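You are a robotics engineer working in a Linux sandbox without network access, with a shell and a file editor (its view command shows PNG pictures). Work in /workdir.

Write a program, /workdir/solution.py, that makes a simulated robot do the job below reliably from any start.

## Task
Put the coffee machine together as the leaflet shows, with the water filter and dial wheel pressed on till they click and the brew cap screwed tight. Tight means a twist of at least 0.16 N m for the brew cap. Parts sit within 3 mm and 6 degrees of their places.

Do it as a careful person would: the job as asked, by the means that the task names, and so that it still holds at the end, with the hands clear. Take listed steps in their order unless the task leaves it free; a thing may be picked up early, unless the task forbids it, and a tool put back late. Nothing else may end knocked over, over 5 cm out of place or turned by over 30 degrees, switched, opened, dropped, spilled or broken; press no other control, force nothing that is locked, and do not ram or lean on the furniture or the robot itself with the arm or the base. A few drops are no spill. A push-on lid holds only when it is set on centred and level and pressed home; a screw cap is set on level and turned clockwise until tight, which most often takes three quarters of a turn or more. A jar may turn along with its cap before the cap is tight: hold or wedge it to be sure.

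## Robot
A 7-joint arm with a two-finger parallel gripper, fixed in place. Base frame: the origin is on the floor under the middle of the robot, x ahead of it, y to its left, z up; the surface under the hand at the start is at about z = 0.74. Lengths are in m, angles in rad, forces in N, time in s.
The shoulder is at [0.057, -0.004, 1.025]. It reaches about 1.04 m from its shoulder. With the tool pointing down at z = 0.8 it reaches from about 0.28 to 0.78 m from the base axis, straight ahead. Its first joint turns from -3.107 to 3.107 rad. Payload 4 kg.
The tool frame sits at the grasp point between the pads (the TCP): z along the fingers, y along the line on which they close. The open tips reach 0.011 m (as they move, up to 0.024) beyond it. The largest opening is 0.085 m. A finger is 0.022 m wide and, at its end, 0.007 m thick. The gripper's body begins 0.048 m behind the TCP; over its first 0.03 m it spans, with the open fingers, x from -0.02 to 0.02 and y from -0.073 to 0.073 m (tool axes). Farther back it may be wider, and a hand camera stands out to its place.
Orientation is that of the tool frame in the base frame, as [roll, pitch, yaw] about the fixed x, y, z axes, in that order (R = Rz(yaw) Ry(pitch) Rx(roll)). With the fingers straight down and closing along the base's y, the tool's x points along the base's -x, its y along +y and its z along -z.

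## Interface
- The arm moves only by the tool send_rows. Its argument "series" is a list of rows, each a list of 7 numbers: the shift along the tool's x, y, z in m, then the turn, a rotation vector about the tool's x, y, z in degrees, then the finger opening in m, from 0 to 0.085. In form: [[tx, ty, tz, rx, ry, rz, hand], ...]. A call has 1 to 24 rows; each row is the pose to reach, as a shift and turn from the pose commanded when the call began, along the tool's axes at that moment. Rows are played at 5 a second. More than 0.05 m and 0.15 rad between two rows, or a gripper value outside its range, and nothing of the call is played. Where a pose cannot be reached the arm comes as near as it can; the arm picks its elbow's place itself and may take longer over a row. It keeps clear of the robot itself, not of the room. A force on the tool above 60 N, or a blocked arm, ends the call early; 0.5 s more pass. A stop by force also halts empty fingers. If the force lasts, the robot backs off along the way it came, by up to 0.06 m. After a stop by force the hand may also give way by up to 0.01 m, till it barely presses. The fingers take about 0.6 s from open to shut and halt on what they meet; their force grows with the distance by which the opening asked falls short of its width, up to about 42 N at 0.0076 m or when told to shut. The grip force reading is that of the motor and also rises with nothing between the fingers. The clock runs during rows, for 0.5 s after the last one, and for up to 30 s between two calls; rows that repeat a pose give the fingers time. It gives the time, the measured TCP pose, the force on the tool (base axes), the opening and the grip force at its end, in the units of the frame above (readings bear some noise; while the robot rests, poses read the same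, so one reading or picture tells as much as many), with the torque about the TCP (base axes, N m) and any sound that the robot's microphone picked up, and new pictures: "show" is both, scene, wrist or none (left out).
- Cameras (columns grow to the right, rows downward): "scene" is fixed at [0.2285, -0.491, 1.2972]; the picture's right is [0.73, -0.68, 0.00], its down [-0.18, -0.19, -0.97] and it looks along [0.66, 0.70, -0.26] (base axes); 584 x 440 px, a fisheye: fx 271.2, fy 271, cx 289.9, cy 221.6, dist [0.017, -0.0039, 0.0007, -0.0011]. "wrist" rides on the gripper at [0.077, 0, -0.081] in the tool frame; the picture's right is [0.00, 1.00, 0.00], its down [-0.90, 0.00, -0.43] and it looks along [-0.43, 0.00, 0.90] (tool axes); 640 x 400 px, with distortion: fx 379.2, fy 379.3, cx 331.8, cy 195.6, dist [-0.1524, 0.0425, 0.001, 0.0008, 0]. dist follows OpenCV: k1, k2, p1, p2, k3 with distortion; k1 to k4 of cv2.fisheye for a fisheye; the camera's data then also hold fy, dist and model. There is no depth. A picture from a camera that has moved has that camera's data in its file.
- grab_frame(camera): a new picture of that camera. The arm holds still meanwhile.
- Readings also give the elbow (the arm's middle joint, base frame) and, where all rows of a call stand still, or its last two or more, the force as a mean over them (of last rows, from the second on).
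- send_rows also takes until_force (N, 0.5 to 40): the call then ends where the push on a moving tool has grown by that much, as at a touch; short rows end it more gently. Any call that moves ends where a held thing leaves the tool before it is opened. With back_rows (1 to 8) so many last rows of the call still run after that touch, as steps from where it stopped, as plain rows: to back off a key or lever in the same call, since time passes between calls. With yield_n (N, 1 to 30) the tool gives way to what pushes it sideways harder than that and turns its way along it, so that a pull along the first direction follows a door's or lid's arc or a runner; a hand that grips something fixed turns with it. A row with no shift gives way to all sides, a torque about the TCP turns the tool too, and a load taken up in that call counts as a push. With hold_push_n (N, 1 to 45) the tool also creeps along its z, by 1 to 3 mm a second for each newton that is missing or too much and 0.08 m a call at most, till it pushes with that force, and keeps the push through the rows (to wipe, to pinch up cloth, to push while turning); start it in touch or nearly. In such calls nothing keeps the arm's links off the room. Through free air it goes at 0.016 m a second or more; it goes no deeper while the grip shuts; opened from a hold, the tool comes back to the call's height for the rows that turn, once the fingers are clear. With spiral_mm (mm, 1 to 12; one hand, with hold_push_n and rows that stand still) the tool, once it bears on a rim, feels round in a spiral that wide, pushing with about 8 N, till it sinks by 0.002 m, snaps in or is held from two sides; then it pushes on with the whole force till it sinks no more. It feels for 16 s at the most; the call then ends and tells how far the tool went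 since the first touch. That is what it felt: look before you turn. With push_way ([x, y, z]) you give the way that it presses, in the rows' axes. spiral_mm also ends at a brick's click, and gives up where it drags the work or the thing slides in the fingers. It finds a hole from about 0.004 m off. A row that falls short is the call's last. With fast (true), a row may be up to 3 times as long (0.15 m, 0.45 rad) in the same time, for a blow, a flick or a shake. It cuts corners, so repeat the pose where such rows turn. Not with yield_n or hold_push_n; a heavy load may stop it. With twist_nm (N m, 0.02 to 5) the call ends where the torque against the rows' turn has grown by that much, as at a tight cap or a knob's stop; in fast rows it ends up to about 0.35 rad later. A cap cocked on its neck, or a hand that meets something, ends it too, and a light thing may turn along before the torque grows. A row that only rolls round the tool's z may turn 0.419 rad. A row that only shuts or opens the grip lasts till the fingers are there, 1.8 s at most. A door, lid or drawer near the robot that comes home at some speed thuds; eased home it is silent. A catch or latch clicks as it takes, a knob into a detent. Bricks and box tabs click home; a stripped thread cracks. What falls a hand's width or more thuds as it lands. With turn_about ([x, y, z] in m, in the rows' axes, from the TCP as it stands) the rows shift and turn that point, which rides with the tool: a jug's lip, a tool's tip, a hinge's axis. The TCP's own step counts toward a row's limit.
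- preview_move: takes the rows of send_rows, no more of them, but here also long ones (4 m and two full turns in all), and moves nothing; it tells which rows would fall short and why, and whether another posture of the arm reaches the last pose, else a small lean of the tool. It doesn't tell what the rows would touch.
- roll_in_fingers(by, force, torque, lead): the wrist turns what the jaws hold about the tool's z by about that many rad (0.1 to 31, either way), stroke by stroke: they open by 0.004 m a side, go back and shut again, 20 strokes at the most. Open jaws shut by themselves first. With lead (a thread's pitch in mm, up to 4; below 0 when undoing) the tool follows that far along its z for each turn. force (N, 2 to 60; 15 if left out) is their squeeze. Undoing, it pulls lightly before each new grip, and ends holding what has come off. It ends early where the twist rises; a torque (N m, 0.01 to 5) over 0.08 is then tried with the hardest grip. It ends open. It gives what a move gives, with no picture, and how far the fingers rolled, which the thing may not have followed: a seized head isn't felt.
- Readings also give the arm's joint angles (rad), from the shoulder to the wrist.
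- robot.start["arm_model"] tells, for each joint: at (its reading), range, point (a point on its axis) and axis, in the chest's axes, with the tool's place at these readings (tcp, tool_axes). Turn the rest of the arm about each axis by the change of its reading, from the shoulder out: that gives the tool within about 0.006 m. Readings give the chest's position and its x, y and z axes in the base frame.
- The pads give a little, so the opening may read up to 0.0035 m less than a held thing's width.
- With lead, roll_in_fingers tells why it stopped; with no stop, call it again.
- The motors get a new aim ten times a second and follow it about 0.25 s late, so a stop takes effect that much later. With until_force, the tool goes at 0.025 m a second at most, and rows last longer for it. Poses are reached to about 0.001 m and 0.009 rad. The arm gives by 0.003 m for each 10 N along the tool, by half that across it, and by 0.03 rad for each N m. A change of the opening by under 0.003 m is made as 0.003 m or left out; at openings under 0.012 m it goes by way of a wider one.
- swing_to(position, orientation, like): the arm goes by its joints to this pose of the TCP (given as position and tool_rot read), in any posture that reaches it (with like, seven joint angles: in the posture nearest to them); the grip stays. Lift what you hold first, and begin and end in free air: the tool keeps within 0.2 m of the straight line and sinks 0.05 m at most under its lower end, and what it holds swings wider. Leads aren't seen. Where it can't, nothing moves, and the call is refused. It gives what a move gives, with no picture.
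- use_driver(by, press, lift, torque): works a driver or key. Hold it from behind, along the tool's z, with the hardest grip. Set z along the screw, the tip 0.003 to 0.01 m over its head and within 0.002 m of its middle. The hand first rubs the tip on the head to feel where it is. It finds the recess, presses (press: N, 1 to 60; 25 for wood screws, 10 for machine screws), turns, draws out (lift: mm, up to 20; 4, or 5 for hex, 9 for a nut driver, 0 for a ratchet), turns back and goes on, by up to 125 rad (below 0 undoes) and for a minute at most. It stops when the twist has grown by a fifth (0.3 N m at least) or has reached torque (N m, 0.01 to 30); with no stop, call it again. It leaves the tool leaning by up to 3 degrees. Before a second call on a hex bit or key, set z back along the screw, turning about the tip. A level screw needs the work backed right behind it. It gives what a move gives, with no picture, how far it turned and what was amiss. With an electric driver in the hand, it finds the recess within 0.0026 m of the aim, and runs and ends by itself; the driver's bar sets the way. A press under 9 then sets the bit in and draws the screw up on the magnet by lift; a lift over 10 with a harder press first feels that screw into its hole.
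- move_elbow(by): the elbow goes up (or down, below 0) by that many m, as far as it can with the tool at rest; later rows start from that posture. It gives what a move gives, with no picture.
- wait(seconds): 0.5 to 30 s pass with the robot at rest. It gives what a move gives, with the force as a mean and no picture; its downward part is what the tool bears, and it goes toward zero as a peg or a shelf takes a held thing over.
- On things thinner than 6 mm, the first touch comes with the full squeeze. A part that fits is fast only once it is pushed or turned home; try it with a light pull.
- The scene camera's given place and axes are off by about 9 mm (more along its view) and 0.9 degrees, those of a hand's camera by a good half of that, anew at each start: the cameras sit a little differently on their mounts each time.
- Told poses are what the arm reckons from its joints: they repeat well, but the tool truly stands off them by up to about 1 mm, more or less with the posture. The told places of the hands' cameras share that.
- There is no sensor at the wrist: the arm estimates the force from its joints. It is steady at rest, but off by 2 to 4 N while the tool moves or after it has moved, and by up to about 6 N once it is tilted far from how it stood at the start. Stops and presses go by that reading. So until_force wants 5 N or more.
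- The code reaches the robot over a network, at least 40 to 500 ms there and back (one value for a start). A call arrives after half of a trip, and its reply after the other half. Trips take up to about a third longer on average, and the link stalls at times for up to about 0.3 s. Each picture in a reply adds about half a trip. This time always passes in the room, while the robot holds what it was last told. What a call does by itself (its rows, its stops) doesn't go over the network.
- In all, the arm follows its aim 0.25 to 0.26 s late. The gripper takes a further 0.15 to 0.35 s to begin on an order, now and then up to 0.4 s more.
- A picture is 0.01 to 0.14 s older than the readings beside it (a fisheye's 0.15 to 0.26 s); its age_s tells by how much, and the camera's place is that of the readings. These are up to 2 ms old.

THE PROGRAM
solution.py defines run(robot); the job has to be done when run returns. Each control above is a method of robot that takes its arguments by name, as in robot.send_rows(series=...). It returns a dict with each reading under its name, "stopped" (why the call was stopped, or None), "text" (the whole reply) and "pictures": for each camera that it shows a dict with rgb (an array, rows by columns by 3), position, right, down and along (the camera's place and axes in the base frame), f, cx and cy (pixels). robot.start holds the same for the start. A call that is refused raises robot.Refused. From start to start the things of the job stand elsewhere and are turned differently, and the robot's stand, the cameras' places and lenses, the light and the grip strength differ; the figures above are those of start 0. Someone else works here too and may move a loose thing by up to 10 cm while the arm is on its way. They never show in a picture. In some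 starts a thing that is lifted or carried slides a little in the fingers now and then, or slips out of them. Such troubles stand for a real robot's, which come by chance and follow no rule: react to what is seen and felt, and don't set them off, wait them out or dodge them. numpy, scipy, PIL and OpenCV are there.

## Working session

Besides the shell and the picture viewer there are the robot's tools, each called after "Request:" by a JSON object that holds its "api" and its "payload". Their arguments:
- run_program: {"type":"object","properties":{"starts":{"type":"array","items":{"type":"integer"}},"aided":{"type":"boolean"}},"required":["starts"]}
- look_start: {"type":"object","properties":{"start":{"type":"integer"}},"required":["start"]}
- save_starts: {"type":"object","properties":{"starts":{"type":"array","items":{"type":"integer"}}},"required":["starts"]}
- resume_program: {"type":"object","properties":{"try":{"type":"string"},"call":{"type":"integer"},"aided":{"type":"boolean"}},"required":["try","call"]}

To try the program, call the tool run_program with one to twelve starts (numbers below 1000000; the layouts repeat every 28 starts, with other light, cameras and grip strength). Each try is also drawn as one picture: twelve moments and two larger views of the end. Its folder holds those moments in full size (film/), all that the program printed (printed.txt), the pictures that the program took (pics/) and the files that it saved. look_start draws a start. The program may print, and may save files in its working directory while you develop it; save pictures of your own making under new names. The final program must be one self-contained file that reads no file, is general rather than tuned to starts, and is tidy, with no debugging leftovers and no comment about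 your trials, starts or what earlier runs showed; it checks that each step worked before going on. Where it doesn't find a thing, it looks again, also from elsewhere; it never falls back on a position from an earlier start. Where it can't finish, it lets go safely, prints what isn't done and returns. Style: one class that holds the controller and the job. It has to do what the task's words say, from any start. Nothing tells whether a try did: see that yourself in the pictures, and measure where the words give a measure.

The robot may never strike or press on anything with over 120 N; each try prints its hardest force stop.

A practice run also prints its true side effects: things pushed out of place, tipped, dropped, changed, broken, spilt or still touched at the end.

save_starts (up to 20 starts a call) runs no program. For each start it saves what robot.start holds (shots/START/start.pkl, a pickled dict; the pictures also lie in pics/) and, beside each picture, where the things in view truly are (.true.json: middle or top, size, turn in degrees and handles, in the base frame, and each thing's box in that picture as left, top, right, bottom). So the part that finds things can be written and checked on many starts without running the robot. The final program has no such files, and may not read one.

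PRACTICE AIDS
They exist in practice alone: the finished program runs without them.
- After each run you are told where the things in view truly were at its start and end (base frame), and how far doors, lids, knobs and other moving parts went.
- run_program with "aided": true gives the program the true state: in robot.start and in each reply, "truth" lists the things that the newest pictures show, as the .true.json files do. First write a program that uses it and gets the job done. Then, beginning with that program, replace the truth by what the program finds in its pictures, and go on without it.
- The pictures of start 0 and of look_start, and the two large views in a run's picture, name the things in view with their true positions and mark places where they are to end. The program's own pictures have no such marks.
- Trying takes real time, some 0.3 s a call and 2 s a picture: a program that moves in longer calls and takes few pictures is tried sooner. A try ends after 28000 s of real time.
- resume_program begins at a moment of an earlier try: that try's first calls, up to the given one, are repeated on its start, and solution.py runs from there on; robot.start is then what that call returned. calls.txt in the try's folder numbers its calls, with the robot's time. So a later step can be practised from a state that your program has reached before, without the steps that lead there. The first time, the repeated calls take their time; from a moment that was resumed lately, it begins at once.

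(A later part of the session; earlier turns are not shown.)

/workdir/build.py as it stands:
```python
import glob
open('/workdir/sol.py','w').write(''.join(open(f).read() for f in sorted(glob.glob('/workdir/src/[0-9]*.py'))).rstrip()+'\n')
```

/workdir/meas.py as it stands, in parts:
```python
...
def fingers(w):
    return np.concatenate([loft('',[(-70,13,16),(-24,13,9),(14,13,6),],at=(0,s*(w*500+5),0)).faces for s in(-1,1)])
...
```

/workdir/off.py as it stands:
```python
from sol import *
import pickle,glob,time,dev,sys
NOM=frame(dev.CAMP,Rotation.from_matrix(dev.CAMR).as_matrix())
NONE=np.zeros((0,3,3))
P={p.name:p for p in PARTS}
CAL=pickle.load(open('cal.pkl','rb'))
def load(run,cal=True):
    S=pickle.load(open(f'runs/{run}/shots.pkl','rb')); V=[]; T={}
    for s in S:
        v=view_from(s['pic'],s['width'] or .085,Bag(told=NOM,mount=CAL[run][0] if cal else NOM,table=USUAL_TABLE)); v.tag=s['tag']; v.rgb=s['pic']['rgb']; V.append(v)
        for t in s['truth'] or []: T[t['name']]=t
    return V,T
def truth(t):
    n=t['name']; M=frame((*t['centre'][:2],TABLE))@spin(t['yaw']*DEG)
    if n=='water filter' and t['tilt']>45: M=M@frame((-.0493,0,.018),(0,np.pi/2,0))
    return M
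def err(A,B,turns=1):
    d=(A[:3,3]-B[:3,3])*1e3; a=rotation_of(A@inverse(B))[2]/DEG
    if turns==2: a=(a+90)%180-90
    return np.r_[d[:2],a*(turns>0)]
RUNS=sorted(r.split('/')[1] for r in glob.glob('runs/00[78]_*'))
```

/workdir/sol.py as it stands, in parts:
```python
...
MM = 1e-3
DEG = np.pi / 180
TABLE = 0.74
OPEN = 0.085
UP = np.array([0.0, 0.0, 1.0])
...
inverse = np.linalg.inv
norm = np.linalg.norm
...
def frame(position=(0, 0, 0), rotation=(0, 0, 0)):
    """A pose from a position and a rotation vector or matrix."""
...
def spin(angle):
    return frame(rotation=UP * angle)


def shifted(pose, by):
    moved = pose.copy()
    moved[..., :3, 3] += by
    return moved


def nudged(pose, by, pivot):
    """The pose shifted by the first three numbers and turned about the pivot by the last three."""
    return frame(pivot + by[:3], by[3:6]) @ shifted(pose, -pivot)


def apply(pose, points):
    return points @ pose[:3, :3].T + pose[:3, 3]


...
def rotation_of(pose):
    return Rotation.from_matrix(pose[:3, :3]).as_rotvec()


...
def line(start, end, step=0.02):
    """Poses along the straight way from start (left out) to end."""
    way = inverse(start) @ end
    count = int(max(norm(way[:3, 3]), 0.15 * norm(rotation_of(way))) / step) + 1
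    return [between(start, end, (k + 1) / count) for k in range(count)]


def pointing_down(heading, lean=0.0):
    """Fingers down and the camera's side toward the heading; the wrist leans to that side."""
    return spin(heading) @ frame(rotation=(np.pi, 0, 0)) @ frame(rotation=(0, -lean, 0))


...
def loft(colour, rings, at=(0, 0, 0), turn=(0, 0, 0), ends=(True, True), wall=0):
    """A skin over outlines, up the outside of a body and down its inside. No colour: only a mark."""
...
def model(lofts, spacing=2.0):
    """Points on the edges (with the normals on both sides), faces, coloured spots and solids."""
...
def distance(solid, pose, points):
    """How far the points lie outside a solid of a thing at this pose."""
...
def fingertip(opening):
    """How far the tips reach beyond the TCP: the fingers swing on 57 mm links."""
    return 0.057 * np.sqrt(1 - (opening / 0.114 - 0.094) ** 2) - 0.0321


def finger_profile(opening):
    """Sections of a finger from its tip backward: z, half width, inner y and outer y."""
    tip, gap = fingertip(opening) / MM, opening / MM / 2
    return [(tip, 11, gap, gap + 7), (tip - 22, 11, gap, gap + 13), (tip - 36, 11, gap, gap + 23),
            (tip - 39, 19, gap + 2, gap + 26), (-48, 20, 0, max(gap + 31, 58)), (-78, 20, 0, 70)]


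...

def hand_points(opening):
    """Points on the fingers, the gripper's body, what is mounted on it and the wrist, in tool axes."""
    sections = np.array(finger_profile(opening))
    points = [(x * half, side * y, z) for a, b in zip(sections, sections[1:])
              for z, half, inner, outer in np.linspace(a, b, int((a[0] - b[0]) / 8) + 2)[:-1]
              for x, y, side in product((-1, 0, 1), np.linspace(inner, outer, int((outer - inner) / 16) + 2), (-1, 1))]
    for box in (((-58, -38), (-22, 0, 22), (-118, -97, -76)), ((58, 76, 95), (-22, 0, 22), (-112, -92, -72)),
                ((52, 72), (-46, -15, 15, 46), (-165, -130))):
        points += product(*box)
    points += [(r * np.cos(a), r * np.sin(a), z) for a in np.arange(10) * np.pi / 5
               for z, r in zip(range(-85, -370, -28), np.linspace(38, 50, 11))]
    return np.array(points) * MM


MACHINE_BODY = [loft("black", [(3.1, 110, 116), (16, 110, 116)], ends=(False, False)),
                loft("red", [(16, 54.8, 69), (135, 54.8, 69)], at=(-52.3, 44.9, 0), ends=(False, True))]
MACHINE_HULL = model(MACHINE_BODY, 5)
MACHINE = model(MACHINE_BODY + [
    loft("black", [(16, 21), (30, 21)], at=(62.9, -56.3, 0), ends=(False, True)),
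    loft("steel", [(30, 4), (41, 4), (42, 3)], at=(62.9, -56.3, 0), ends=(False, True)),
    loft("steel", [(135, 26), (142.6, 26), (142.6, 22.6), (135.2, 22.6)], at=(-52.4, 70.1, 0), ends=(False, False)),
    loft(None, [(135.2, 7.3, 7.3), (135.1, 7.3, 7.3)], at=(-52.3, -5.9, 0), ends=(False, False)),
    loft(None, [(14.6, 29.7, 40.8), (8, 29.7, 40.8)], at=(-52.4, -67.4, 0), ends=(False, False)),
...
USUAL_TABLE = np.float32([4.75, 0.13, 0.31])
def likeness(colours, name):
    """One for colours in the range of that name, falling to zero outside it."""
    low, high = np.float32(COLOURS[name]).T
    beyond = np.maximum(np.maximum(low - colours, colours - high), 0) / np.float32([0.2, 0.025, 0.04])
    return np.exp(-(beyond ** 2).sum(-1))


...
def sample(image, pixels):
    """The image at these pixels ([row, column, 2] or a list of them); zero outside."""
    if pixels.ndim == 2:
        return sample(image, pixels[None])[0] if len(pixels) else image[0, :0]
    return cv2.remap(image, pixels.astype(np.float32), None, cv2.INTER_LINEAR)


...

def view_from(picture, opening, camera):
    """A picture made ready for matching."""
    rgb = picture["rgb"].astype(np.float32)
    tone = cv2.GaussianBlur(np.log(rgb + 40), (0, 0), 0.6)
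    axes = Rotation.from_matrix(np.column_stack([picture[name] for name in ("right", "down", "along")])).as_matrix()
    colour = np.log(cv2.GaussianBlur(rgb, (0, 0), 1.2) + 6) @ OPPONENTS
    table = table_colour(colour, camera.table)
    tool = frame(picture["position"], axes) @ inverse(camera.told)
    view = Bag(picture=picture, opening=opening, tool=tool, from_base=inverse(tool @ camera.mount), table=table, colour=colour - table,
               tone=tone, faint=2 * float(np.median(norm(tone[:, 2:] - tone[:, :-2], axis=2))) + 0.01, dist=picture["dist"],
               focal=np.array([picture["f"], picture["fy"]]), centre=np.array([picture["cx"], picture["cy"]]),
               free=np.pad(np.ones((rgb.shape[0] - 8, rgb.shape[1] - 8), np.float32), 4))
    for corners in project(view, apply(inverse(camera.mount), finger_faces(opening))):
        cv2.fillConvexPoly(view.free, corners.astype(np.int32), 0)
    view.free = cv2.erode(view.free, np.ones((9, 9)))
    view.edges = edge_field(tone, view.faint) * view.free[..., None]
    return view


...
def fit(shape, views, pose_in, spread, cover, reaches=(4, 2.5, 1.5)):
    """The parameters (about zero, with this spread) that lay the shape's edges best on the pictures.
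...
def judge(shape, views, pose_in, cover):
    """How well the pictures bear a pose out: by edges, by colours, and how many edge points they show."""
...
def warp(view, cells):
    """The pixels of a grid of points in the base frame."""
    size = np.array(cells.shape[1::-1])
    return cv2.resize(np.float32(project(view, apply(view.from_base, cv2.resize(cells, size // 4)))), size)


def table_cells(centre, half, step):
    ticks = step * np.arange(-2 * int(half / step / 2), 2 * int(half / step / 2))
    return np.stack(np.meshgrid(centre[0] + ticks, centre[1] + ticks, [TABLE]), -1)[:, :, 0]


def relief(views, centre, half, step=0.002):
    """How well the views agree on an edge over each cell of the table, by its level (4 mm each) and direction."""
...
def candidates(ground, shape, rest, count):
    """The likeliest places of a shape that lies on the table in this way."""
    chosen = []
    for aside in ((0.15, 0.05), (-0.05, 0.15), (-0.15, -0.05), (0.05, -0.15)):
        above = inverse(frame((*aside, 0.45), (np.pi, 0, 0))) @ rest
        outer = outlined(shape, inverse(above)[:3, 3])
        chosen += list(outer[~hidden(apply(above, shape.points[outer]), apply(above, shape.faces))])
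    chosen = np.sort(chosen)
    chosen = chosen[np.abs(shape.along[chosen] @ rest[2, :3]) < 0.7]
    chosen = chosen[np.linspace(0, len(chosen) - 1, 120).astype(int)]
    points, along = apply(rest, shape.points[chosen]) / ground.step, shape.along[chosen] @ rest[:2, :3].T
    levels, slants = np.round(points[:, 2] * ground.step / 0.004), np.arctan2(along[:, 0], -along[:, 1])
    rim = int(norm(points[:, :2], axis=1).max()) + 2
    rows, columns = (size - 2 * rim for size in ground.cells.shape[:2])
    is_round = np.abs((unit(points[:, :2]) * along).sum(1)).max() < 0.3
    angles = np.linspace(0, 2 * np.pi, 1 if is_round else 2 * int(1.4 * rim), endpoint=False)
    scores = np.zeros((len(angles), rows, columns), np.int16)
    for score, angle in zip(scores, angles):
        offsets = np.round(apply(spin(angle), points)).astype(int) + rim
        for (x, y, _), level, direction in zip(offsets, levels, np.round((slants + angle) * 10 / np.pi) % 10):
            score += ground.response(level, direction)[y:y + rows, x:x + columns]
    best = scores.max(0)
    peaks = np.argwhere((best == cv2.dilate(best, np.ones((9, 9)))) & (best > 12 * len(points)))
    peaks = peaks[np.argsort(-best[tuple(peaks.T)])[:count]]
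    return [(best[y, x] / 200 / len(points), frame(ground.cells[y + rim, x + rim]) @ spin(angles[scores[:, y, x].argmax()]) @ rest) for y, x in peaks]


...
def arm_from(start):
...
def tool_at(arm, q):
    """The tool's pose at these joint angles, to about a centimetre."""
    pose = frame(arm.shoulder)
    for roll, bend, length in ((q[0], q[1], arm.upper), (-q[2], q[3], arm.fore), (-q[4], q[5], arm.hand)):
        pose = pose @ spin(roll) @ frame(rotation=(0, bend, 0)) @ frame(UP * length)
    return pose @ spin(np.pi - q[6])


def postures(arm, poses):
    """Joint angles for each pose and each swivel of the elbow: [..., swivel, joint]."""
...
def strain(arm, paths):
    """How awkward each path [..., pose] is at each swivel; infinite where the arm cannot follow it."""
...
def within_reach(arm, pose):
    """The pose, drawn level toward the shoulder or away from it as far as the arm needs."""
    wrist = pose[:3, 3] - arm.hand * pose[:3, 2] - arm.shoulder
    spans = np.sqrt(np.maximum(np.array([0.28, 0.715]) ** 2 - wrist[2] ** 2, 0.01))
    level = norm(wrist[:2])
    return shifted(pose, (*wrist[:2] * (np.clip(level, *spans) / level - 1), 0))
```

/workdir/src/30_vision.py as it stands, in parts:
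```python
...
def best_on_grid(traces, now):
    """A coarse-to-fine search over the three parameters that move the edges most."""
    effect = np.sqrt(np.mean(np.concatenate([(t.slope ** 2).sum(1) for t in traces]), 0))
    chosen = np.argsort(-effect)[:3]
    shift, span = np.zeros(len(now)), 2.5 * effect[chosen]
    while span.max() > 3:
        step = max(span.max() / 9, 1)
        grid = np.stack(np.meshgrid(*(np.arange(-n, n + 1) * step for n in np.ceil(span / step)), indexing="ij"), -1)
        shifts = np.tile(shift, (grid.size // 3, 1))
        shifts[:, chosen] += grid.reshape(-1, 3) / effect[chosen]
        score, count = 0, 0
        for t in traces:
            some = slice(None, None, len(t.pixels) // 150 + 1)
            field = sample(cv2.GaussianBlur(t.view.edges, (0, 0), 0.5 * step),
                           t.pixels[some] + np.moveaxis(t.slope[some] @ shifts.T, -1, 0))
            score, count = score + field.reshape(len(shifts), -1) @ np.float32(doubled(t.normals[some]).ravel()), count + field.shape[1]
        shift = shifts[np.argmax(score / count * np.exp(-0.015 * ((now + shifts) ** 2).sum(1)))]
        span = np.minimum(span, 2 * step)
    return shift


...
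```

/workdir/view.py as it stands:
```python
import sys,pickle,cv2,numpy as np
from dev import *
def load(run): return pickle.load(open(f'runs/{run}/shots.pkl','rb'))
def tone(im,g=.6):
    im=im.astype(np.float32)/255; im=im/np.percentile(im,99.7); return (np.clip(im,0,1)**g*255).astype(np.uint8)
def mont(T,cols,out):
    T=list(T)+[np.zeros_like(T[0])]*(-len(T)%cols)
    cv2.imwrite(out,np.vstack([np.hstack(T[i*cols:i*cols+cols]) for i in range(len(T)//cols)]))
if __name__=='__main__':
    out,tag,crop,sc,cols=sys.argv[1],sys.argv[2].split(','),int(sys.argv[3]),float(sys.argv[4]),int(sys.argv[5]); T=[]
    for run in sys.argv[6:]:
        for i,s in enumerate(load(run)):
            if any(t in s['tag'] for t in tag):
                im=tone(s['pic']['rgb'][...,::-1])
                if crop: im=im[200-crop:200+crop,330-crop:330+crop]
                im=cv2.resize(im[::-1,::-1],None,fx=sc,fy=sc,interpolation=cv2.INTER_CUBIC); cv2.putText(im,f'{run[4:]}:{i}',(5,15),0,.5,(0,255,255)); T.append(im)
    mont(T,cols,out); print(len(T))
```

```bash
cd /workdir && python3 - <<'EOF'
s=open('src/10_models.py').read()
a=s.index('def hand_points('); b=s.index('MACHINE_BODY = ')
s=s[:a]+'''@cache
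def hand_points(opening):
    """Points on the fingers, the gripper's body, what is mounted on it and the wrist, in tool axes."""
    sections = np.array(finger_profile(opening))
    points = [(x, side * y, z) for a, b, gap in zip(sections, sections[1:], (4, 4, 4, 9, 12))
              for z, half, inner, outer in np.linspace(a, b, int((a[0] - b[0]) / gap) + 2)[:-1]
              for x, y, side in product(np.linspace(-half, half, int(2 * half / gap) + 2), (inner, (inner + outer) / 2, outer), (-1, 1))]
    for box in (((-58, -38), (-22, 0, 22), (-118, -97, -76)), ((58, 76, 95), (-22, 0, 22), (-112, -92, -72)),
                ((52, 72), (-46, -15, 15, 46), (-165, -130))):
        points += product(*box)
    points += [(r * np.cos(a), r * np.sin(a), z) for a in np.arange(10) * np.pi / 5
               for z, r in zip(range(-85, -370, -28), np.linspace(38, 50, 11))]
    return np.array(points) * MM


'''+s[b:]
open('src/10_models.py','w').write(s)
EOF
cat > src/20_parts.py <<'EOF'
def part(name, lofts, seat, way, turns, grips, finish=None):
    """A loose part, upright on its own origin.

    seat: its place in the machine's axes. way: offsets from there, from where it is measured in the hand,
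    by the mouth of the seat, to where it is let go. turns: in how many headings it fits (0: in any).
    grips: the middle, the axis along which the fingers close, the width and a cost.
    """
    shape = model(lofts)
    rests = []
    for flips, turn in ((0, (0, 0, 0)), (1, (0, 90, 0)), (1, (90, 0, 0)), (1, (0, -90, 0)), (1, (-90, 0, 0)), (2, (180, 0, 0))):
        pose = frame(rotation=np.array(turn) * DEG)
        points = apply(pose, shape.points)
        size = np.ptp(points, axis=0)
        if not flips or size[2] < 2.1 * size[:2].min() and (flips == 2 or len(rests) <= (1, 4, 2)[turns] and (turns or not turn[0])):
            middle = points.min(0) + size / 2 * (1, 1, 0)
            rests.append(Bag(pose=shifted(pose, -middle), flips=flips, usual=not flips or shape.points[:, 2].max() > 2 * size[2]))
    grasps = []
    for (middle, axis, width, cost), side, lean, depth in product(grips, (0, np.pi), LEANS, (12, 8, 4, 0)):
        pose = frame(np.array(middle) * MM) @ pointing_down(side + (np.pi / 2 if axis == "x" else 0), lean)
        pose = pose @ frame(UP * (depth * MM - fingertip(width * MM)))
        wide = min(OPEN, (width + 20) * MM)
        if not (side and turns != 1) and min(distance(solid, np.eye(4), apply(pose, hand_points(wide))).min() for solid in shape.solids) > MM:
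            grasps.append(Bag(pose=pose, width=width * MM, wide=wide, cost=cost + 0.006 * (12 - depth) ** 2))
    return Bag(name=name, shape=shape, seat=frame(np.array(seat) * MM), way=np.array(way) * MM, turns=turns, finish=finish,
               middle=(shape.points.min(0) + shape.points.max(0)) / 2, rests=rests, grasps=grasps,
               twins=np.array([spin(2 * np.pi * k / (turns or 24)) for k in range(turns or 24)]))


def down(*heights):
    return [(0, 0, height) for height in heights]


LEANS = np.array([0, 180, *(sign * lean for lean in (5, 10, 20, 30, 45, 60, 90, 120, 135, 150) for sign in (1, -1))]) * DEG
PARTS = [
    part("capsule bin",
         [loft("grey", [(0, 28.1, 37.9, 5), (44.4, 28.1, 37.9, 5), (44.4, 25.2, 35, 1), (3, 25.2, 35, 1)], at=(0, 5.6, 0), wall=3),
          loft("steel", [(30, 13.2, 5.7, 2), (39.5, 13.2, 5.7, 2)], at=(0, -37.9, 0))],
         seat=(-52.4, 8.3, 30), way=[(0, -95, 0), (0, -79, 0), (0, -33, 0)], turns=1, finish="push",
         grips=[((0, -21, 30), "x", 56.2, 0), ((0, 5, 26), "x", 56.2, 0.3), ((0, 42, 36), "y", 3, 1.5), ((0, -30.8, 41), "y", 3, 3)]),
    part("drip cup",
         [loft("black", [(0, 29.1, 40.1, 4), (31.4, 29.1, 40.1, 4), (31.4, 26.2, 37.2, 1), (3, 26.2, 37.2, 1)], wall=3)],
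         seat=(-52.4, -67.4, 8), way=[(0, -22, 28), (0, -22, 12), (0, 0, 11), (0, 0, 0)], turns=2,
         grips=[((0, y, 22), "x", 58.2, abs(y) / 60) for y in (-20, -10, 0, 10, 20)] + [((0, 0, 20), "y", 80.2, 1.5), ((0, 38.6, 24), "y", 3, 1.5)]),
    part("drip grid",
         [loft("steel", [(6, 28.8, 39.8, 4), (14, 28.8, 39.8, 4)]), loft("black", [(0, 25, 36, 1), (6, 25, 36, 1)])]
         + [loft(None, [(14.1, 19, 1.4), (14, 19, 1.4)], at=(0, 8 * k - 28, 0), ends=(False, False)) for k in range(8)],
         seat=(-52.4, -67.4, 33.4), way=[(0, -22, 26), (0, -22, 9), (0, 0, 9), (0, 0, 0)], turns=2,
         grips=[((0, y, 11.5), "x", 57.6, abs(y) / 30) for y in (-12, -6, 0, 6, 12)] + [((0, 0, 11.5), "y", 79.6, 1.5)]),
    part("dial wheel",
         [loft("steel", [(0, 16.1), (16.8, 16.1), (19, 14.1)])],
         seat=(62.9, -56.3, 30), way=down(30, 15, 0), turns=0, finish="click", grips=[((0, 0, 12), "x", 32.2, 0)]),
    part("water tank",
         [loft("clear", [(0, 42.6, 29, 3.6), (114.8, 42.6, 29, 3.6), (114.8, 40, 26.4, 1), (114, 40, 26.4, 1)], ends=(False, False), wall=3)],
         seat=(59, 72, 8), way=down(28, 11, 0), turns=2,
         grips=[((x, 0, 94), "y", 58, abs(x) / 40) for x in (-15, 0, 15)] + [((41.3, 0, 106), "x", 2.6, 1.5)]),
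    part("water filter",
         [loft("white", [(0, 17.5), (0.5, 18), (50, 18), (54, 15)]), loft("blue", [(54, 6.9), (98.6, 6.9)])],
         seat=(59, 72, 11), way=down(127, 14, 0), turns=0, finish="click", grips=[((0, 0, 90), "x", 13.8, 0), ((0, 0, 36), "x", 36, 0)]),
    part("tank lid",
         [loft("black", [(6.3, 42.6, 29.1, 4.3), (10, 42.6, 29.1, 4.3)]), loft("black", [(0, 39.6, 26.1, 1), (6.3, 39.6, 26.1, 1)]),
          loft("black", [(10, 20.1, 7.1, 4.5), (23.1, 20.1, 7.1, 4.5), (25.2, 18, 5, 2.4)])],
         seat=(59, 72, 116.5), way=down(24, 9, 0), turns=2,
         grips=[((0, 0, 20), "y", 14.2, 0), ((0, 0, 20), "x", 40.2, 0.7), ((0, 0, 7), "y", 58.2, 2)]),
    part("brew chamber",
         [loft("gold", [(0, 21.1), (0.9, 22), (48, 22), (48, 18.2), (46.5, 16.6), (30, 16.6)])],
         seat=(-52.4, 70.1, 105), way=down(55, 41, 0), turns=0, grips=[((0, 0, 44), "x", 44, 0), ((0, 0, 26), "x", 44, 0)]),
    part("coffee capsule",
         [loft("purple", [(0, 15.1), (0.9, 16), (21.2, 16), (27.1, 13.6), (30, 6)])],
         seat=(-52.4, 70.1, 135), way=down(36, 21, 9), turns=0, grips=[((0, 0, 18), "x", 32, 0)]),
    part("brew cap",
         [loft("black", [(0, 29), (44, 29)]), loft("steel", [(44, 30.1), (45, 30.1), (50.2, 26), (52, 10)])],
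         seat=(-52.4, 70.1, 135), way=down(45, 11, 0), turns=0, finish="screw", grips=[((0, 0, 30), "x", 59, 0)]),
    part("coffee spout",
         [loft("steel", [(17, 12.1, 39.2, 6.4), (31, 12.1, 39.2, 6.4), (32, 11.1, 38.2, 5.4)]),
          loft("steel", [(0, 6, 6), (0.7, 6.7, 6.7), (17, 6.7, 6.7)], at=(0, 27.1, 0)),
          loft("black", [(0, 7.4), (8, 8.8), (17, 8.8)], at=(0, -27.2, 0))],
         seat=(-52.3, -33, 118), way=down(35, 20, 0), turns=1,
         grips=[((0, y, 26), "x", 24.2, abs(y - 10) / 40) for y in (-10, 0, 10, 20)] + [((0, 0, 25), "y", 78.4, 1.5)]),
]


EOF
cat > src/50_job.py <<'EOF'
# ---------------------------------------------------------------- the job

SIGHT = 18 * DEG  # between the fingers and a line of sight that passes them freely
SWEEP = 18 * DEG  # between the pictures of a survey
ON_TABLE = np.array([1, 1, 0, 0, 0, 20.0])  # how a thing on the table may be off, for each metre of doubt
IN_FINGERS = np.array([4 * MM, MM, 4 * MM, DEG, 7 * DEG, DEG])
NO_FACES = np.zeros((0, 3, 3))


class Trouble(Exception):
    """A step did not work."""


class CoffeeMachineBuilder:
    def __init__(self, robot):
        self.robot = robot
        self.arm = arm_from(robot.start)
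        self.held = None
        self.clicks = 0
        self.take(robot.start)
        self.opening = OPEN
        told = inverse(self.tool) @ camera_pose(robot.start["pictures"]["wrist"])
        self.camera = Bag(told=told, mount=told, table=USUAL_TABLE)
        self.machine = None
        self.ground = None
        self.places = {}
        self.seated = []

    # ------------------------------------------------------------ moving

    def take(self, reply):
        """Note a reply's readings. Returns whether the call was stopped."""
        self.tool = frame(reply["position"], Rotation.from_euler("xyz", reply["tool_rot"]).as_matrix())
        self.joints, self.width = np.array(reply["joint angles"]), reply["width"]
        self.force, self.moment = np.array(reply["force"]), np.array(reply["moment"])
        self.clicks += "click" in reply["text"]
        if self.held and self.width < max(self.held.width - 6 * MM, 0.4 * self.held.width):
            self.places[self.held.part.name] = self.tool @ self.held.pose
            self.held = None
            raise Trouble("it slipped out of the fingers")
        return bool(reply["stopped"])

    def follow(self, poses, **guards):
        """Pass through the poses and come to rest. Returns whether the tool was stopped on the way."""
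        poses = [*poses, poses[-1]]
        for first in range(0, len(poses), 24):
            steps = inverse(self.tool) @ np.array(poses[first:first + 24])
            rows = [[*step[:3, 3].tolist(), *(rotation_of(step) / DEG).tolist(), self.opening] for step in steps]
            if self.take(self.robot.send_rows(series=rows, **guards)):
                return True
        return False

    def move(self, *goals, step=0.02, **guards):
        poses = [self.tool]
        for goal in goals:
            poses += line(poses[-1], goal, step)
        if self.follow(poses[1:], **guards):
            raise Trouble("the hand met something")

    def settle(self, goal):
        """Take out what the arm is off by after a move."""
        for _ in range(3):
            if norm(self.tool[:3, 3] - goal[:3, 3]) > 0.25 * MM or norm(rotation_of(inverse(goal) @ self.tool)) > 0.2 * DEG:
                self.move(goal, goal)

    def set_fingers(self, opening):
        self.opening = float(opening)
        self.take(self.robot.send_rows(series=[[0, 0, 0, 0, 0, 0, self.opening]] * 3))

    def load_points(self):
        return apply(self.held.pose, self.held.part.shape.skin) if self.held else np.zeros((0, 3))

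    def rise(self, pose, load):
        """Poses from this one up to where hand and load pass over everything."""
        tallest = max([0.145] + [apply(pose, shape.skin)[:, 2].max() - TABLE for shape, pose in self.things()])
        height = TABLE + tallest + 0.04 + norm(load, axis=1).max(initial=0.04) - pose[2, 3]
        return [within_reach(self.arm, shifted(pose, UP * z)) for z in np.linspace(0, height, int(height / 0.03) + 2)[1:]] if height > 0 else [pose]

    def go(self, goal, onward=()):
        """Travel to a pose in free air, in a posture from which the arm can follow the onward poses."""
        load = self.load_points()
        swivel = strain(self.arm, np.array([goal, *onward])).argmin()
        points = np.concatenate([hand_points(round(self.width, 3)), load])
        if np.abs(postures(self.arm, goal)[swivel] - self.joints).max() < 0.6 and self.clearance(line(self.tool, goal), points) > 0.012:
            return self.move(goal)
        way_up, way_down = self.rise(self.tool, load), self.rise(goal, load)[::-1]
        if way_up[-1] is not self.tool:
            self.move(*way_up, step=0.035)
        start, end = self.joints, postures(self.arm, way_down[0])[swivel]
        pieces = int(abs(end[0] - start[0]) / 1.1) + 1
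        for piece in range(1, pieces + 1):
            joints = start + (end - start) * piece / pieces
            self.swing(way_down[0] if piece == pieces else self.rise(tool_at(self.arm, joints), load)[-1], joints)
        if way_down[0] is not goal:
            self.move(*way_down[1:], goal, step=0.035)

    def swing(self, goal, joints):
        try:
            reply = self.robot.swing_to(position=goal[:3, 3].tolist(), like=np.clip(joints, *self.arm.limits.T).tolist(),
                                        orientation=Rotation.from_matrix(goal[:3, :3]).as_euler("xyz").tolist())
        except self.robot.Refused:
            return self.move(goal, step=0.035)
        if self.take(reply):
            raise Trouble("the hand met something")

    # ------------------------------------------------------------ what stands where

    def things(self, but=None):
        """Shape and pose of all that is known and not in the hand."""
        poses = {**self.places, **{part.name: self.machine @ part.seat for part in self.seated}}
        known = [(part.shape, poses[part.name]) for part in PARTS
                 if part.name in poses and part is not but and not (self.held and part is self.held.part)]
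        return known + ([(MACHINE, self.machine)] if self.machine is not None else [])

    def clearance(self, tools, points, but=None):
        """How near the points on the tool come to anything, at any of these poses."""
        points = np.concatenate([apply(tool, points) for tool in tools])
        gap = points[:, 2].min() - TABLE
        for shape, pose in self.things(but):
            for solid in shape.solids:
                near = points[norm(points - (pose @ solid.pose)[:3, 3], axis=1) < norm(solid.half) + 0.03]
                gap = distance(solid, pose, near).min(initial=gap)
        return gap

    def cover(self, but=None, machine=True):
        """A function that gives the faces which may hide something in a view."""
        faces = [apply(pose, shape.faces) for shape, pose in self.things(but) if machine or shape is not MACHINE]
        faces = np.concatenate([NO_FACES, *faces])
        if self.held and self.held.part is not but:
            load = apply(inverse(self.camera.mount) @ self.held.pose, self.held.part.shape.faces)
            return lambda view: np.concatenate([apply(view.from_base, faces), load])
        return lambda view: apply(view.from_base, faces)

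    def map_table(self, views):
        """Mark where the table is bare or bears known things. Far-off rest is taken for a steep hill."""
        cells = table_cells(self.arm.shoulder + (0.3, 0, 0), 1.0, 0.005)
        bare = np.max([sample(likeness(view.colour, "table") * view.free, warp(view, cells)) for view in views], 0) > 0.5
        bare |= distance(MACHINE.solids[0], self.machine, cells.reshape(-1, 3)).reshape(bare.shape) < 0.02
        bare = cv2.morphologyEx(np.uint8(bare), cv2.MORPH_OPEN, np.ones((4, 4)))
        table = cv2.morphologyEx(bare, cv2.MORPH_CLOSE, cv2.getStructuringElement(cv2.MORPH_ELLIPSE, (29, 29)))
        inside, outside = (0.005 * cv2.distanceTransform(mask, cv2.DIST_L2, 5) for mask in (table, 1 - table))
        far = norm((cells - self.arm.shoulder)[..., :2], axis=2) > 0.6
        self.ground = Bag(cells=cells, inside=inside, hill=np.minimum(1.6 * outside, 0.28) * far)

    def on_ground(self, layer, points):
        return sample(layer, (points[:, :2] - self.ground.cells[0, 0, :2]) / 0.005)

    # ------------------------------------------------------------ seeing

    def picture(self):
        return view_from(self.robot.grab_frame(camera="wrist")["pictures"]["wrist"], self.width, self.camera)

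    def bearing(self, point):
        return np.arctan2(*(point - self.arm.shoulder)[1::-1])

    def look(self, target, heading, slant, span):
        """A picture of the target from that far off, with the camera slanted toward the heading."""
        options = []
        for turn, less in product((0, 25, -25, 50, -50), (0, 15, 30, 45)):
            tool = pointing_down(heading + turn * DEG, slant - SIGHT - less * DEG)
            aim = self.camera.mount[:3, 3] + span * np.array([-np.sin(SIGHT), 0, np.cos(SIGHT)])
            wanted = shifted(tool, target - tool[:3, :3] @ aim)
            tool = within_reach(self.arm, wanted)
            options.append((min(strain(self.arm, tool[None]).min(), 9) / 3 + abs(turn) / 60 + less / 25 + 8 * norm(tool - wanted) / span, tool))
        tool = min(options, key=lambda option: option[0])[1]
        while self.clearance([tool], hand_points(OPEN)) < 0.03 or self.intrusion([tool]) > 0:
            tool = within_reach(self.arm, shifted(tool, UP * 0.015))
        self.go(tool)
        return self.picture()

    def intrusion(self, tools):
        """How deep the hand reaches into the hills."""
        if self.ground is None:
            return 0
        points = np.concatenate([apply(tool, hand_points(OPEN)[::3]) for tool in tools])
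        return max(0, (self.on_ground(self.ground.hill, points) + TABLE - points[:, 2]).max())

    def overhead(self, bearing, radius):
        target = (*(self.arm.shoulder[:2] + radius * np.array([np.cos(bearing), np.sin(bearing)])), TABLE)
        return self.look(np.array(target), bearing + np.pi / 2, 0, 0.47)

    def find_machine(self):
        """Look to ever wider sides for the red body, and take pictures from all round it."""
        first = self.bearing(self.tool[:3, 3])
        for side in (0, -1, 1, -2, 2, -3, 3):
            view = self.overhead(first + side * 1.5 * SWEEP, 0.55)
            cells = table_cells(view.tool[:2, 3], 0.4, 0.005) + UP * 0.135
            red = sample(likeness(view.colour, "red") * view.free, warp(view, cells)) > 0.6
            red = cv2.erode(np.uint8(red), np.ones((7, 7))) > 0
            if red.sum() < 10:
                continue
            target = np.median(cells[red], 0) - UP * 0.135
            bearing = self.bearing(target)
            views = [self.look(target, bearing + heading, 0, 0.47) for heading in (np.pi / 2, np.pi / 4)]
            for pose in candidates(relief(views, target, 0.32, 0.004), MACHINE, np.eye(4), 1):
                self.machine = pose
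                views += [self.look(pose[:3, 3] + UP * 0.05, bearing + heading * DEG, slant * DEG, 0.36)
                          for heading, slant in ((140, 35), (80, 8), (15, 30), (-35, 5), (-85, 35), (-140, 10))]
                if self.calibrate(views):
                    return
        raise Trouble("the machine was not found")

    def calibrate(self, views):
        """Fit the machine's place and the camera's mount together."""
        spread = np.concatenate([5 * MM * ON_TABLE, np.array([4, 4, 7, 11, 11, 11]) * MM])
        for reaches in ((12, 8, 6, 4, 3), (3, 2, 2)):
            machine, mount = self.machine, self.camera.mount
            x = fit(MACHINE_HULL, views, lambda view, x: inverse(view.tool @ mount @ frame(x[6:9], x[9:])) @ nudged(machine, x, machine[:3, 3]),
                    spread, lambda view: NO_FACES, reaches)
            self.machine, self.camera.mount = nudged(machine, x, machine[:3, 3]), mount @ frame(x[6:9], x[9:])
            self.camera.table = np.median([view.table for view in views], 0)
            views, spread = [view_from(view.picture, view.opening, self.camera) for view in views], spread / 2
        return judge(MACHINE, views, lambda view: view.from_base @ self.machine, lambda view: NO_FACES).score > 0.3

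    def refit(self, shape, pose, views, spread, cover):
        """The pose that suits the views best near this one, and how well it does."""
        pivot = apply(pose, shape.points.mean(0))
        x = fit(shape, views, lambda view, x: view.from_base @ nudged(pose, x, pivot), spread, cover)
        pose = nudged(pose, x, pivot)
        return Bag(pose=pose, **vars(judge(shape, views, lambda view: view.from_base @ pose, cover)))

    def refit_loose(self, part, pose, views, doubt):
        """The same for a part on the table, trying both ways round where its ends differ."""
        middle = apply(pose, part.middle)
        views = [view for view in views if norm(apply(view.from_base, middle)[:2]) < apply(view.from_base, middle)[2]]
        spread = doubt * ON_TABLE * (1, 1, 1, 1, 1, part.turns or abs(pose[2, 2]) < 0.9)
        ends = (0, np.pi) if part.turns == 1 or abs(pose[2, 2]) < 0.9 else (0,)
        return max((self.refit(part.shape, nudged(pose, np.array([0, 0, 0, 0, 0, end]), middle), views, spread, self.cover(part)) for end in ends),
                   key=lambda found: found.score)

    def detect(self, parts, views, centre, half, toppled=False):
        """Search a square of the table for these parts, and note those that are found."""
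        ground, found = relief(views, centre, half), []
        for part in parts:
            self.places.pop(part.name, None)
        for part in parts:
            for rest in part.rests:
                for pose in candidates(ground, part.shape, rest.pose, 8) if toppled or rest.usual else ():
                    if self.is_vacant(part, pose):
                        found.append((part, self.refit_loose(part, pose, views, 3 * MM)))
        for part, best in sorted(found, key=lambda pair: -pair[1].score):
            if best.score > 0.3 and part.name not in self.places and self.is_vacant(part, best.pose):
                self.places[part.name] = best.pose

    def is_vacant(self, part, pose):
        """Whether the part could lie there: on the table, and not within another thing."""
        middle = apply(pose, part.middle)[None]
        return self.on_ground(self.ground.inside, middle)[0] > 0.01 and all(
            distance(solid, other, apply(pose, part.shape.skin)).min() > -min(4 * MM, solid.wall / 3 or 1)
            for shape, other in self.things(part) for solid in shape.solids)

    def survey(self, parts, radius=0.55, toppled=False):
        """Sweep the table to both sides of the machine and find these parts."""
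        middle = self.bearing(self.machine[:3, 3])
        views = [self.overhead(middle + side * SWEEP, radius) for side in np.arange(-3.5, 4)]
        if self.ground is None:
            self.map_table(views)
        self.detect(parts, views, self.arm.shoulder + 0.4 * apply(spin(middle), np.eye(3)[0]), 0.72, toppled)

    def inspect(self, part, pose):
        """Two pictures of a part, from its side and from above."""
        target, bearing = apply(pose, part.middle), self.bearing(pose[:3, 3])
        side = np.arctan2(pose[1, 0], pose[0, 0]) if part.turns else bearing + np.pi / 2
        side = bearing + (side - bearing + np.pi / 2) % np.pi - np.pi / 2
        return [self.look(target, side, 40 * DEG, 0.28), self.look(target, bearing + (side - bearing) / 2, 0, 0.3)]

    def locate(self, part):
        """Measure a loose part afresh, searching ever wider if it is not where it was."""
        last = self.places.get(part.name)
        for search in (None, 0.2, 0.62, 0.46, 0.55):
            if search == 0.2 and last is not None:
                target, bearing = np.array([*last[:2, 3], TABLE]), self.bearing(last[:3, 3])
                views = [self.look(target, bearing + heading * DEG, 5 * DEG, 0.42) for heading in (80, 0, -80)]
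                self.detect([part], views, target, 0.3, toppled=True)
            elif search and search != 0.2:
                self.survey([part], search, toppled=search != 0.62)
            if part.name in self.places:
                found = self.refit_loose(part, self.places[part.name], self.inspect(part, self.places[part.name]), 4 * MM)
                if found.score > 0.3:
                    self.places[part.name] = found.pose
                    return
                del self.places[part.name]
        raise Trouble("it was not found")

    def measure_load(self, view):
        """Find how the held part sits in the fingers."""
        held, to_camera = self.held, inverse(self.camera.mount)

        def pose_in(_, x):
            return to_camera @ nudged(held.pose, x, UP * 0.012)
        spread = IN_FINGERS * (1, 1, 1, 1, 1, held.part.turns > 0)
        x = fit(held.part.shape, [view], pose_in, spread, lambda _: NO_FACES)
        if norm(x[3:]) < 2.5 * DEG:
            x = fit(held.part.shape, [view], pose_in, spread * (1, 1, 1, 0.3, 0.07, 0.4), lambda _: NO_FACES)
        if judge(held.part.shape, [view], lambda view: pose_in(view, x), lambda _: NO_FACES).edge > 0.25:
            held.pose = nudged(held.pose, x, UP * 0.012)

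    def measure_machine(self, view):
        """The machine's pose as this picture has it, which takes out the arm's own error there."""
        found = self.refit(MACHINE, self.machine, [view], np.array([2, 2, 0.7, 2, 2, 6]) * MM, self.cover(machine=False))
        return found.pose if found.edge > 0.2 else self.machine

    # ------------------------------------------------------------ planning

    def backed(self, tool, by=0.05):
        return tool @ frame(-UP * by)

    def site(self, part, poses, way):
        """A function that rates a grasp for handling the part at the best of these poses, and lower bounds for it."""
        tools = np.array(poses)[None] @ np.array([grasp.pose for grasp in part.grasps])[:, None]
        tilt = np.arccos(np.clip(-tools[..., 2, 2], -1, 1))
        ends = shifted(tools[tilt < 62 * DEG], way[-1])
        paths = np.stack([shifted(ends, offset - way[-1]) for offset in way] + [self.backed(ends, 0.025), self.backed(ends)], 1)
        bounds = np.full(tilt.shape, np.inf)
        bounds[tilt < 62 * DEG] = strain(self.arm, paths).min(-1) if len(ends) else 0
        bounds += 1.2 * (tilt / (45 * DEG)) ** 2

        def rate(index):
            grasp, best = part.grasps[index], Bag(cost=np.inf)
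            load = apply(inverse(grasp.pose), part.shape.skin)
            for k in np.argsort(bounds[index]):
                if bounds[index, k] >= best.cost:
                    break
                path = [shifted(tools[index, k], offset) for offset in way]
                parting = [path[-1], self.backed(path[-1], 0.025), self.backed(path[-1])]
                opening = grasp.wide if len(way) == 2 else min(OPEN, grasp.width + 0.007)
                gap = min(self.clearance(path, hand_points(grasp.width), part), self.clearance(parting, hand_points(opening), part))
                if gap > 0.8 * MM:
                    above = self.clearance(self.rise(path[0], load), np.concatenate([hand_points(grasp.width)[::4], load]), part)
                    cost = bounds[index, k] + 2.5 * np.exp(-gap / 0.004) + 3 * np.exp(-above / 0.004) + 60 * self.intrusion(path)
                    if above > 0 and cost < best.cost:
                        best = Bag(cost=cost, pose=poses[k], way=way)
            return best
        return Bag(rate=cache(rate), bounds=bounds.min(1))

    def free_spot(self, part):
        """A bare place on the table within easy reach."""
        cells = self.ground.cells[::3, ::3].reshape(-1, 3)
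        room = self.ground.inside[::3, ::3].ravel()
        for shape, pose in self.things(part):
            for solid in shape.solids:
                room = np.minimum(room, distance(solid, pose, cells + UP * 0.01))
        out = norm((cells - self.arm.shoulder)[:, :2], axis=1)
        away = norm(cells - self.places[part.name][:3, 3], axis=1)
        return cells[np.argmax(np.minimum(room, 0.11) - 0.5 * np.maximum(np.abs(out - 0.5) - 0.08, 0) - 0.04 * away)]

    def plan(self, part):
        """The best grasp, with where to take the part: to its seat, or else to a better start on the table."""
        pose = self.places[part.name]
        source = self.site(part, pose @ part.twins, np.array(down(0.03, 0)))
        seat = self.site(part, self.machine @ part.seat @ part.twins, part.way @ self.machine[:3, :3].T)
        targets = [(0, seat)]
        spot, flips = frame(self.free_spot(part)), round(np.arccos(np.clip(pose[2, 2], -1, 1)) / (np.pi / 2))
        for rest in part.rests:
            if rest.flips < max(flips, 1):
                poses = [spot @ spin(angle * DEG) @ rest.pose for angle in range(0, 360, 20)]
                targets.append(((2 if flips else 4) + 3 * rest.flips, self.site(part, poses, np.array(down(0.02, 0)))))
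        options = sorted(((extra + grasp.cost + source.bounds[index] + target.bounds[index], extra, index, target)
                          for extra, target in targets for index, grasp in enumerate(part.grasps)), key=lambda option: option[0])
        best = Bag(cost=np.inf)
        for bound, extra, index, target in options:
            if bound >= best.cost:
                break
            if bound - source.bounds[index] + source.rate(index).cost < best.cost:
                cost = extra + part.grasps[index].cost + source.rate(index).cost + target.rate(index).cost
                if cost < best.cost:
                    best = Bag(cost=cost, grasp=part.grasps[index], source=source.rate(index), target=target.rate(index), direct=target is seat)
        if best.cost == np.inf:
            raise Trouble("no grasp is free")
        return best

EOF
python3 - <<'EOF'
s=open('/workdir/src/30_vision.py').read()
s=s.replace('''def view_from(''','''def camera_pose(picture):
    return frame(picture["position"], Rotation.from_matrix(np.column_stack([picture[name] for name in ("right", "down", "along")])).as_matrix())


def view_from(''')
s=s.replace('''    axes = Rotation.from_matrix(np.column_stack([picture[name] for name in ("right", "down", "along")])).as_matrix()\n''','')
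s=s.replace('frame(picture["position"], axes) @','camera_pose(picture) @')
s=s.replace("[(best[y, x] / 200 / len(points), frame(ground.cells[y + rim, x + rim]) @ spin(angles[scores[:, y, x].argmax()]) @ rest) for","[frame(ground.cells[y + rim, x + rim]) @ spin(angles[scores[:, y, x].argmax()]) @ rest for")
open('/workdir/src/30_vision.py','w').write(s)
EOF
python3 build.py
cat > t6.py <<'EOF'
from off import *
import view as VV
def builder(run,start=None):
    st=pickle.load(open('shots/%d/start.pkl'%int(run.split('start')[1]),'rb'))
    return CoffeeMachineBuilder(Bag(start=st))
if __name__=='__main__':
  tiles=[]
  for run in RUNS:
    V,T=load(run); B=builder(run); B.camera.mount,B.machine=CAL[run]; b=B.bearing(B.machine[:3,3]); t0=time.time()
    V=[v for v in V if v.tag!='cal' and abs(B.bearing(v.tool[:3,3])-b)<72*DEG]
    B.map_table(V); B.detect(PARTS,V,B.arm.shoulder+.4*np.array([np.cos(b),np.sin(b),0]),.72)
    bad=[]
    for p in PARTS:
        if p.name not in B.places: bad.append('no '+p.name); continue
        e=apply(B.places[p.name],p.middle)-T[p.name]['centre']
        if norm(e)>.004: bad.append((p.name,(e*1e3).round()))
    print(run,bad,'%.0fs'%(time.time()-t0),flush=True)
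    im=np.dstack([B.ground.hill*900,(B.ground.inside>0)*90+B.ground.inside*600,0*B.ground.hill]).clip(0,255).astype(np.uint8)
    for n,t in T.items():
        c=np.array([[x,y,0] for x,y in((1,1),(1,-1),(-1,-1),(-1,1))])*t['size']/2; c=apply(frame(t['centre'])@spin(t['yaw']*DEG),c)
        cv2.polylines(im,[((c[:,:2]-B.ground.cells[0,0,:2])/.005).astype(np.int32)],True,(0,0,255))
    tiles.append(im[::-1])
  VV.mont(tiles,4,'a.png')
EOF
time python3 -c "
from sol import *
for p in PARTS: print(p.name,len(p.grasps),[(r.flips,int(r.usual)) for r in p.rests])
print(len(hand_points(.05)))"; python3 t6.py
```

```text
capsule bin 386 [(0, 1), (1, 0), (1, 0), (1, 0), (1, 0), (2, 0)]
drip cup 514 [(0, 1), (1, 0), (1, 0), (2, 0)]
drip grid 508 [(0, 1), (2, 0)]
dial wheel 88 [(0, 1), (1, 0), (2, 0)]
water tank 200 [(0, 1), (1, 0), (1, 0), (2, 0)]
water filter 144 [(0, 1), (1, 1)]
tank lid 145 [(0, 1), (2, 0)]
brew chamber 173 [(0, 1), (1, 0), (2, 0)]
coffee capsule 88 [(0, 1), (1, 0), (2, 0)]
brew cap 88 [(0, 1), (1, 0), (2, 0)]
coffee spout 858 [(0, 1), (1, 0), (1, 0), (2, 0)]
867
real	0m1.631s
user	0m1.439s
sys	0m0.149s
Traceback (most recent call last):
  File "/workdir/t6.py", line 11, in <module>
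    B.map_table(V); B.detect(PARTS,V,B.arm.shoulder+.4*np.array([np.cos(b),np.sin(b),0]),.72)
                    ~~~~~~~~^^^^^^^^^^^^^^^^^^^^^^^^^^^^^^^^^^^^^^^^^^^^^^^^^^^^^^^^^^^^^^^^^
  File "/workdir/sol.py", line 860, in detect
    found.append((part, self.refit_loose(part, pose, views, 3 * MM)))
                        ~~~~~~~~~~~~~~~~^^^^^^^^^^^^^^^^^^^^^^^^^^^
  File "/workdir/sol.py", line 848, in refit_loose
    return max((self.refit(part.shape, nudged(pose, np.array([0, 0, 0, 0, 0, end]), middle), views, spread, self.cover(part)) for end in ends),
  File "/workdir/sol.py", line 848, in <genexpr>
    return max((self.refit(part.shape, nudged(pose, np.array([0, 0, 0, 0, 0, end]), middle), views, spread, self.cover(part)) for end in ends),
                ~~~~~~~~~~^^^^^^^^^^^^^^^^^^^^^^^^^^^^^^^^^^^^^^^^^^^^^^^^^^^^^^^^^^^^^^^^^^^^^^^^^^^^^^^^^^^^^^^^^^^^^^^^^^^
  File "/workdir/sol.py", line 838, in refit
    x = fit(shape, views, lambda view, x: view.from_base @ nudged(pose, x, pivot), spread, cover)
  File "/workdir/sol.py", line 455, in fit
    now += best_on_grid(traces, now)
           ~~~~~~~~~~~~^^^^^^^^^^^^^
  File "/workdir/sol.py", line 426, in best_on_grid
    shifts[:, chosen] += grid.reshape(-1, 3) / effect[chosen]
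                         ~~~~~~~~~~~~~~~~~~~~^~~~~~~~~~~~~~~~
ValueError: operands could not be broadcast together with shapes (130,3) (2,) 
```

View /workdir/a.png

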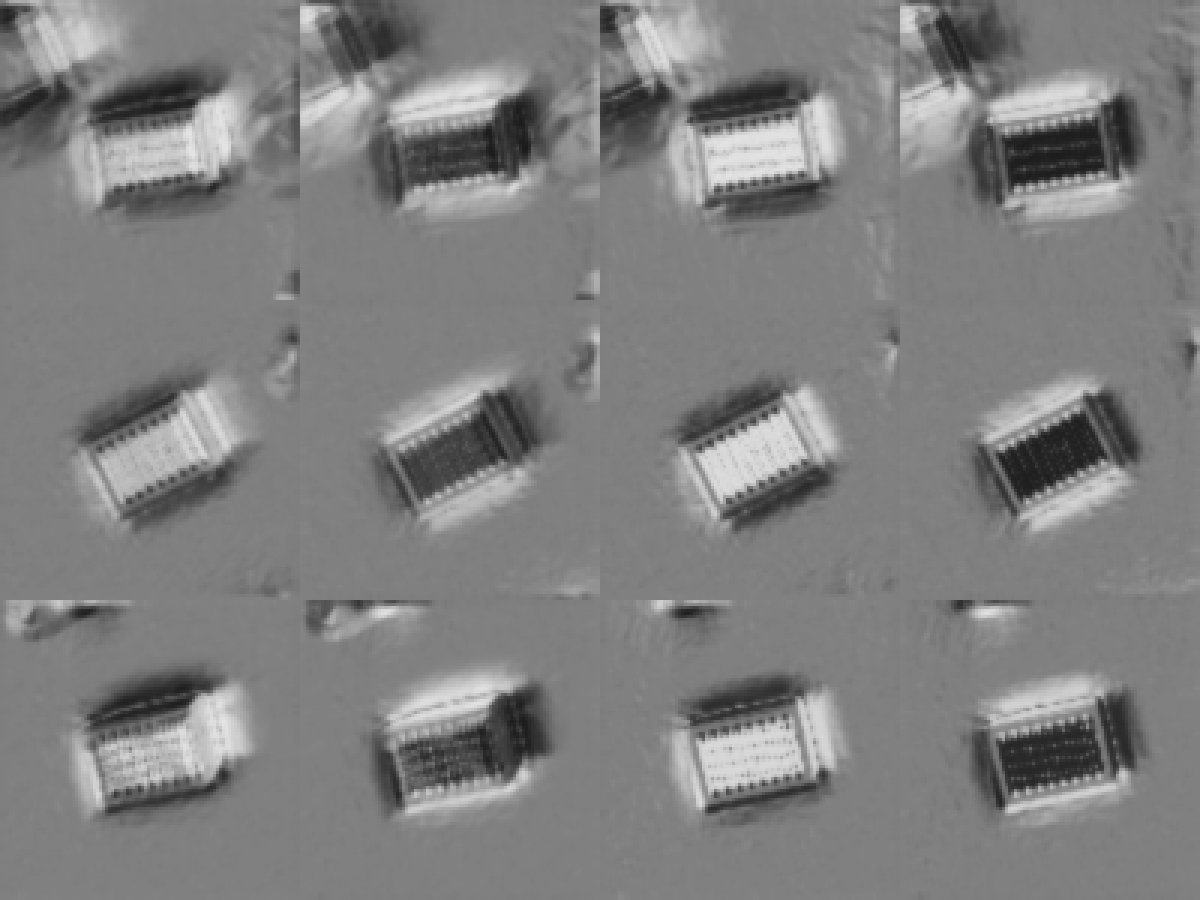

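```bash
cd /workdir && wc -l src/*.py && python3 - <<'EOF'
s=open('/workdir/src/30_vision.py').read()
s=s.replace('''indexing="ij"), -1)
        shifts = np.tile(shift, (grid.size // 3, 1))
        shifts[:, chosen] += grid.reshape(-1, 3) / effect[chosen]''','''indexing="ij"), -1)
        shifts = np.tile(shift, (grid[..., 0].size, 1))
        shifts[:, chosen] += grid.reshape(len(shifts), -1) / effect[chosen]''')
open('/workdir/src/30_vision.py','w').write(s)
EOF
python3 build.py; rm a.png; python3 t6.py
```

```text
   82 src/00_head.py
  116 src/10_models.py
   81 src/20_parts.py
  267 src/30_vision.py
   74 src/40_arm.py
  371 src/50_job.py
  991 total
007_start0 [] 9s
007_start13 [] 8s
007_start3 [] 8s
007_start6 [] 8s
008_start1 [] 8s
008_start11 [] 8s
008_start12 [] 7s
008_start15 ['no water tank'] 8s
008_start2 [] 9s
008_start4 [] 8s
008_start7 [] 10s
008_start8 [] 11s
```

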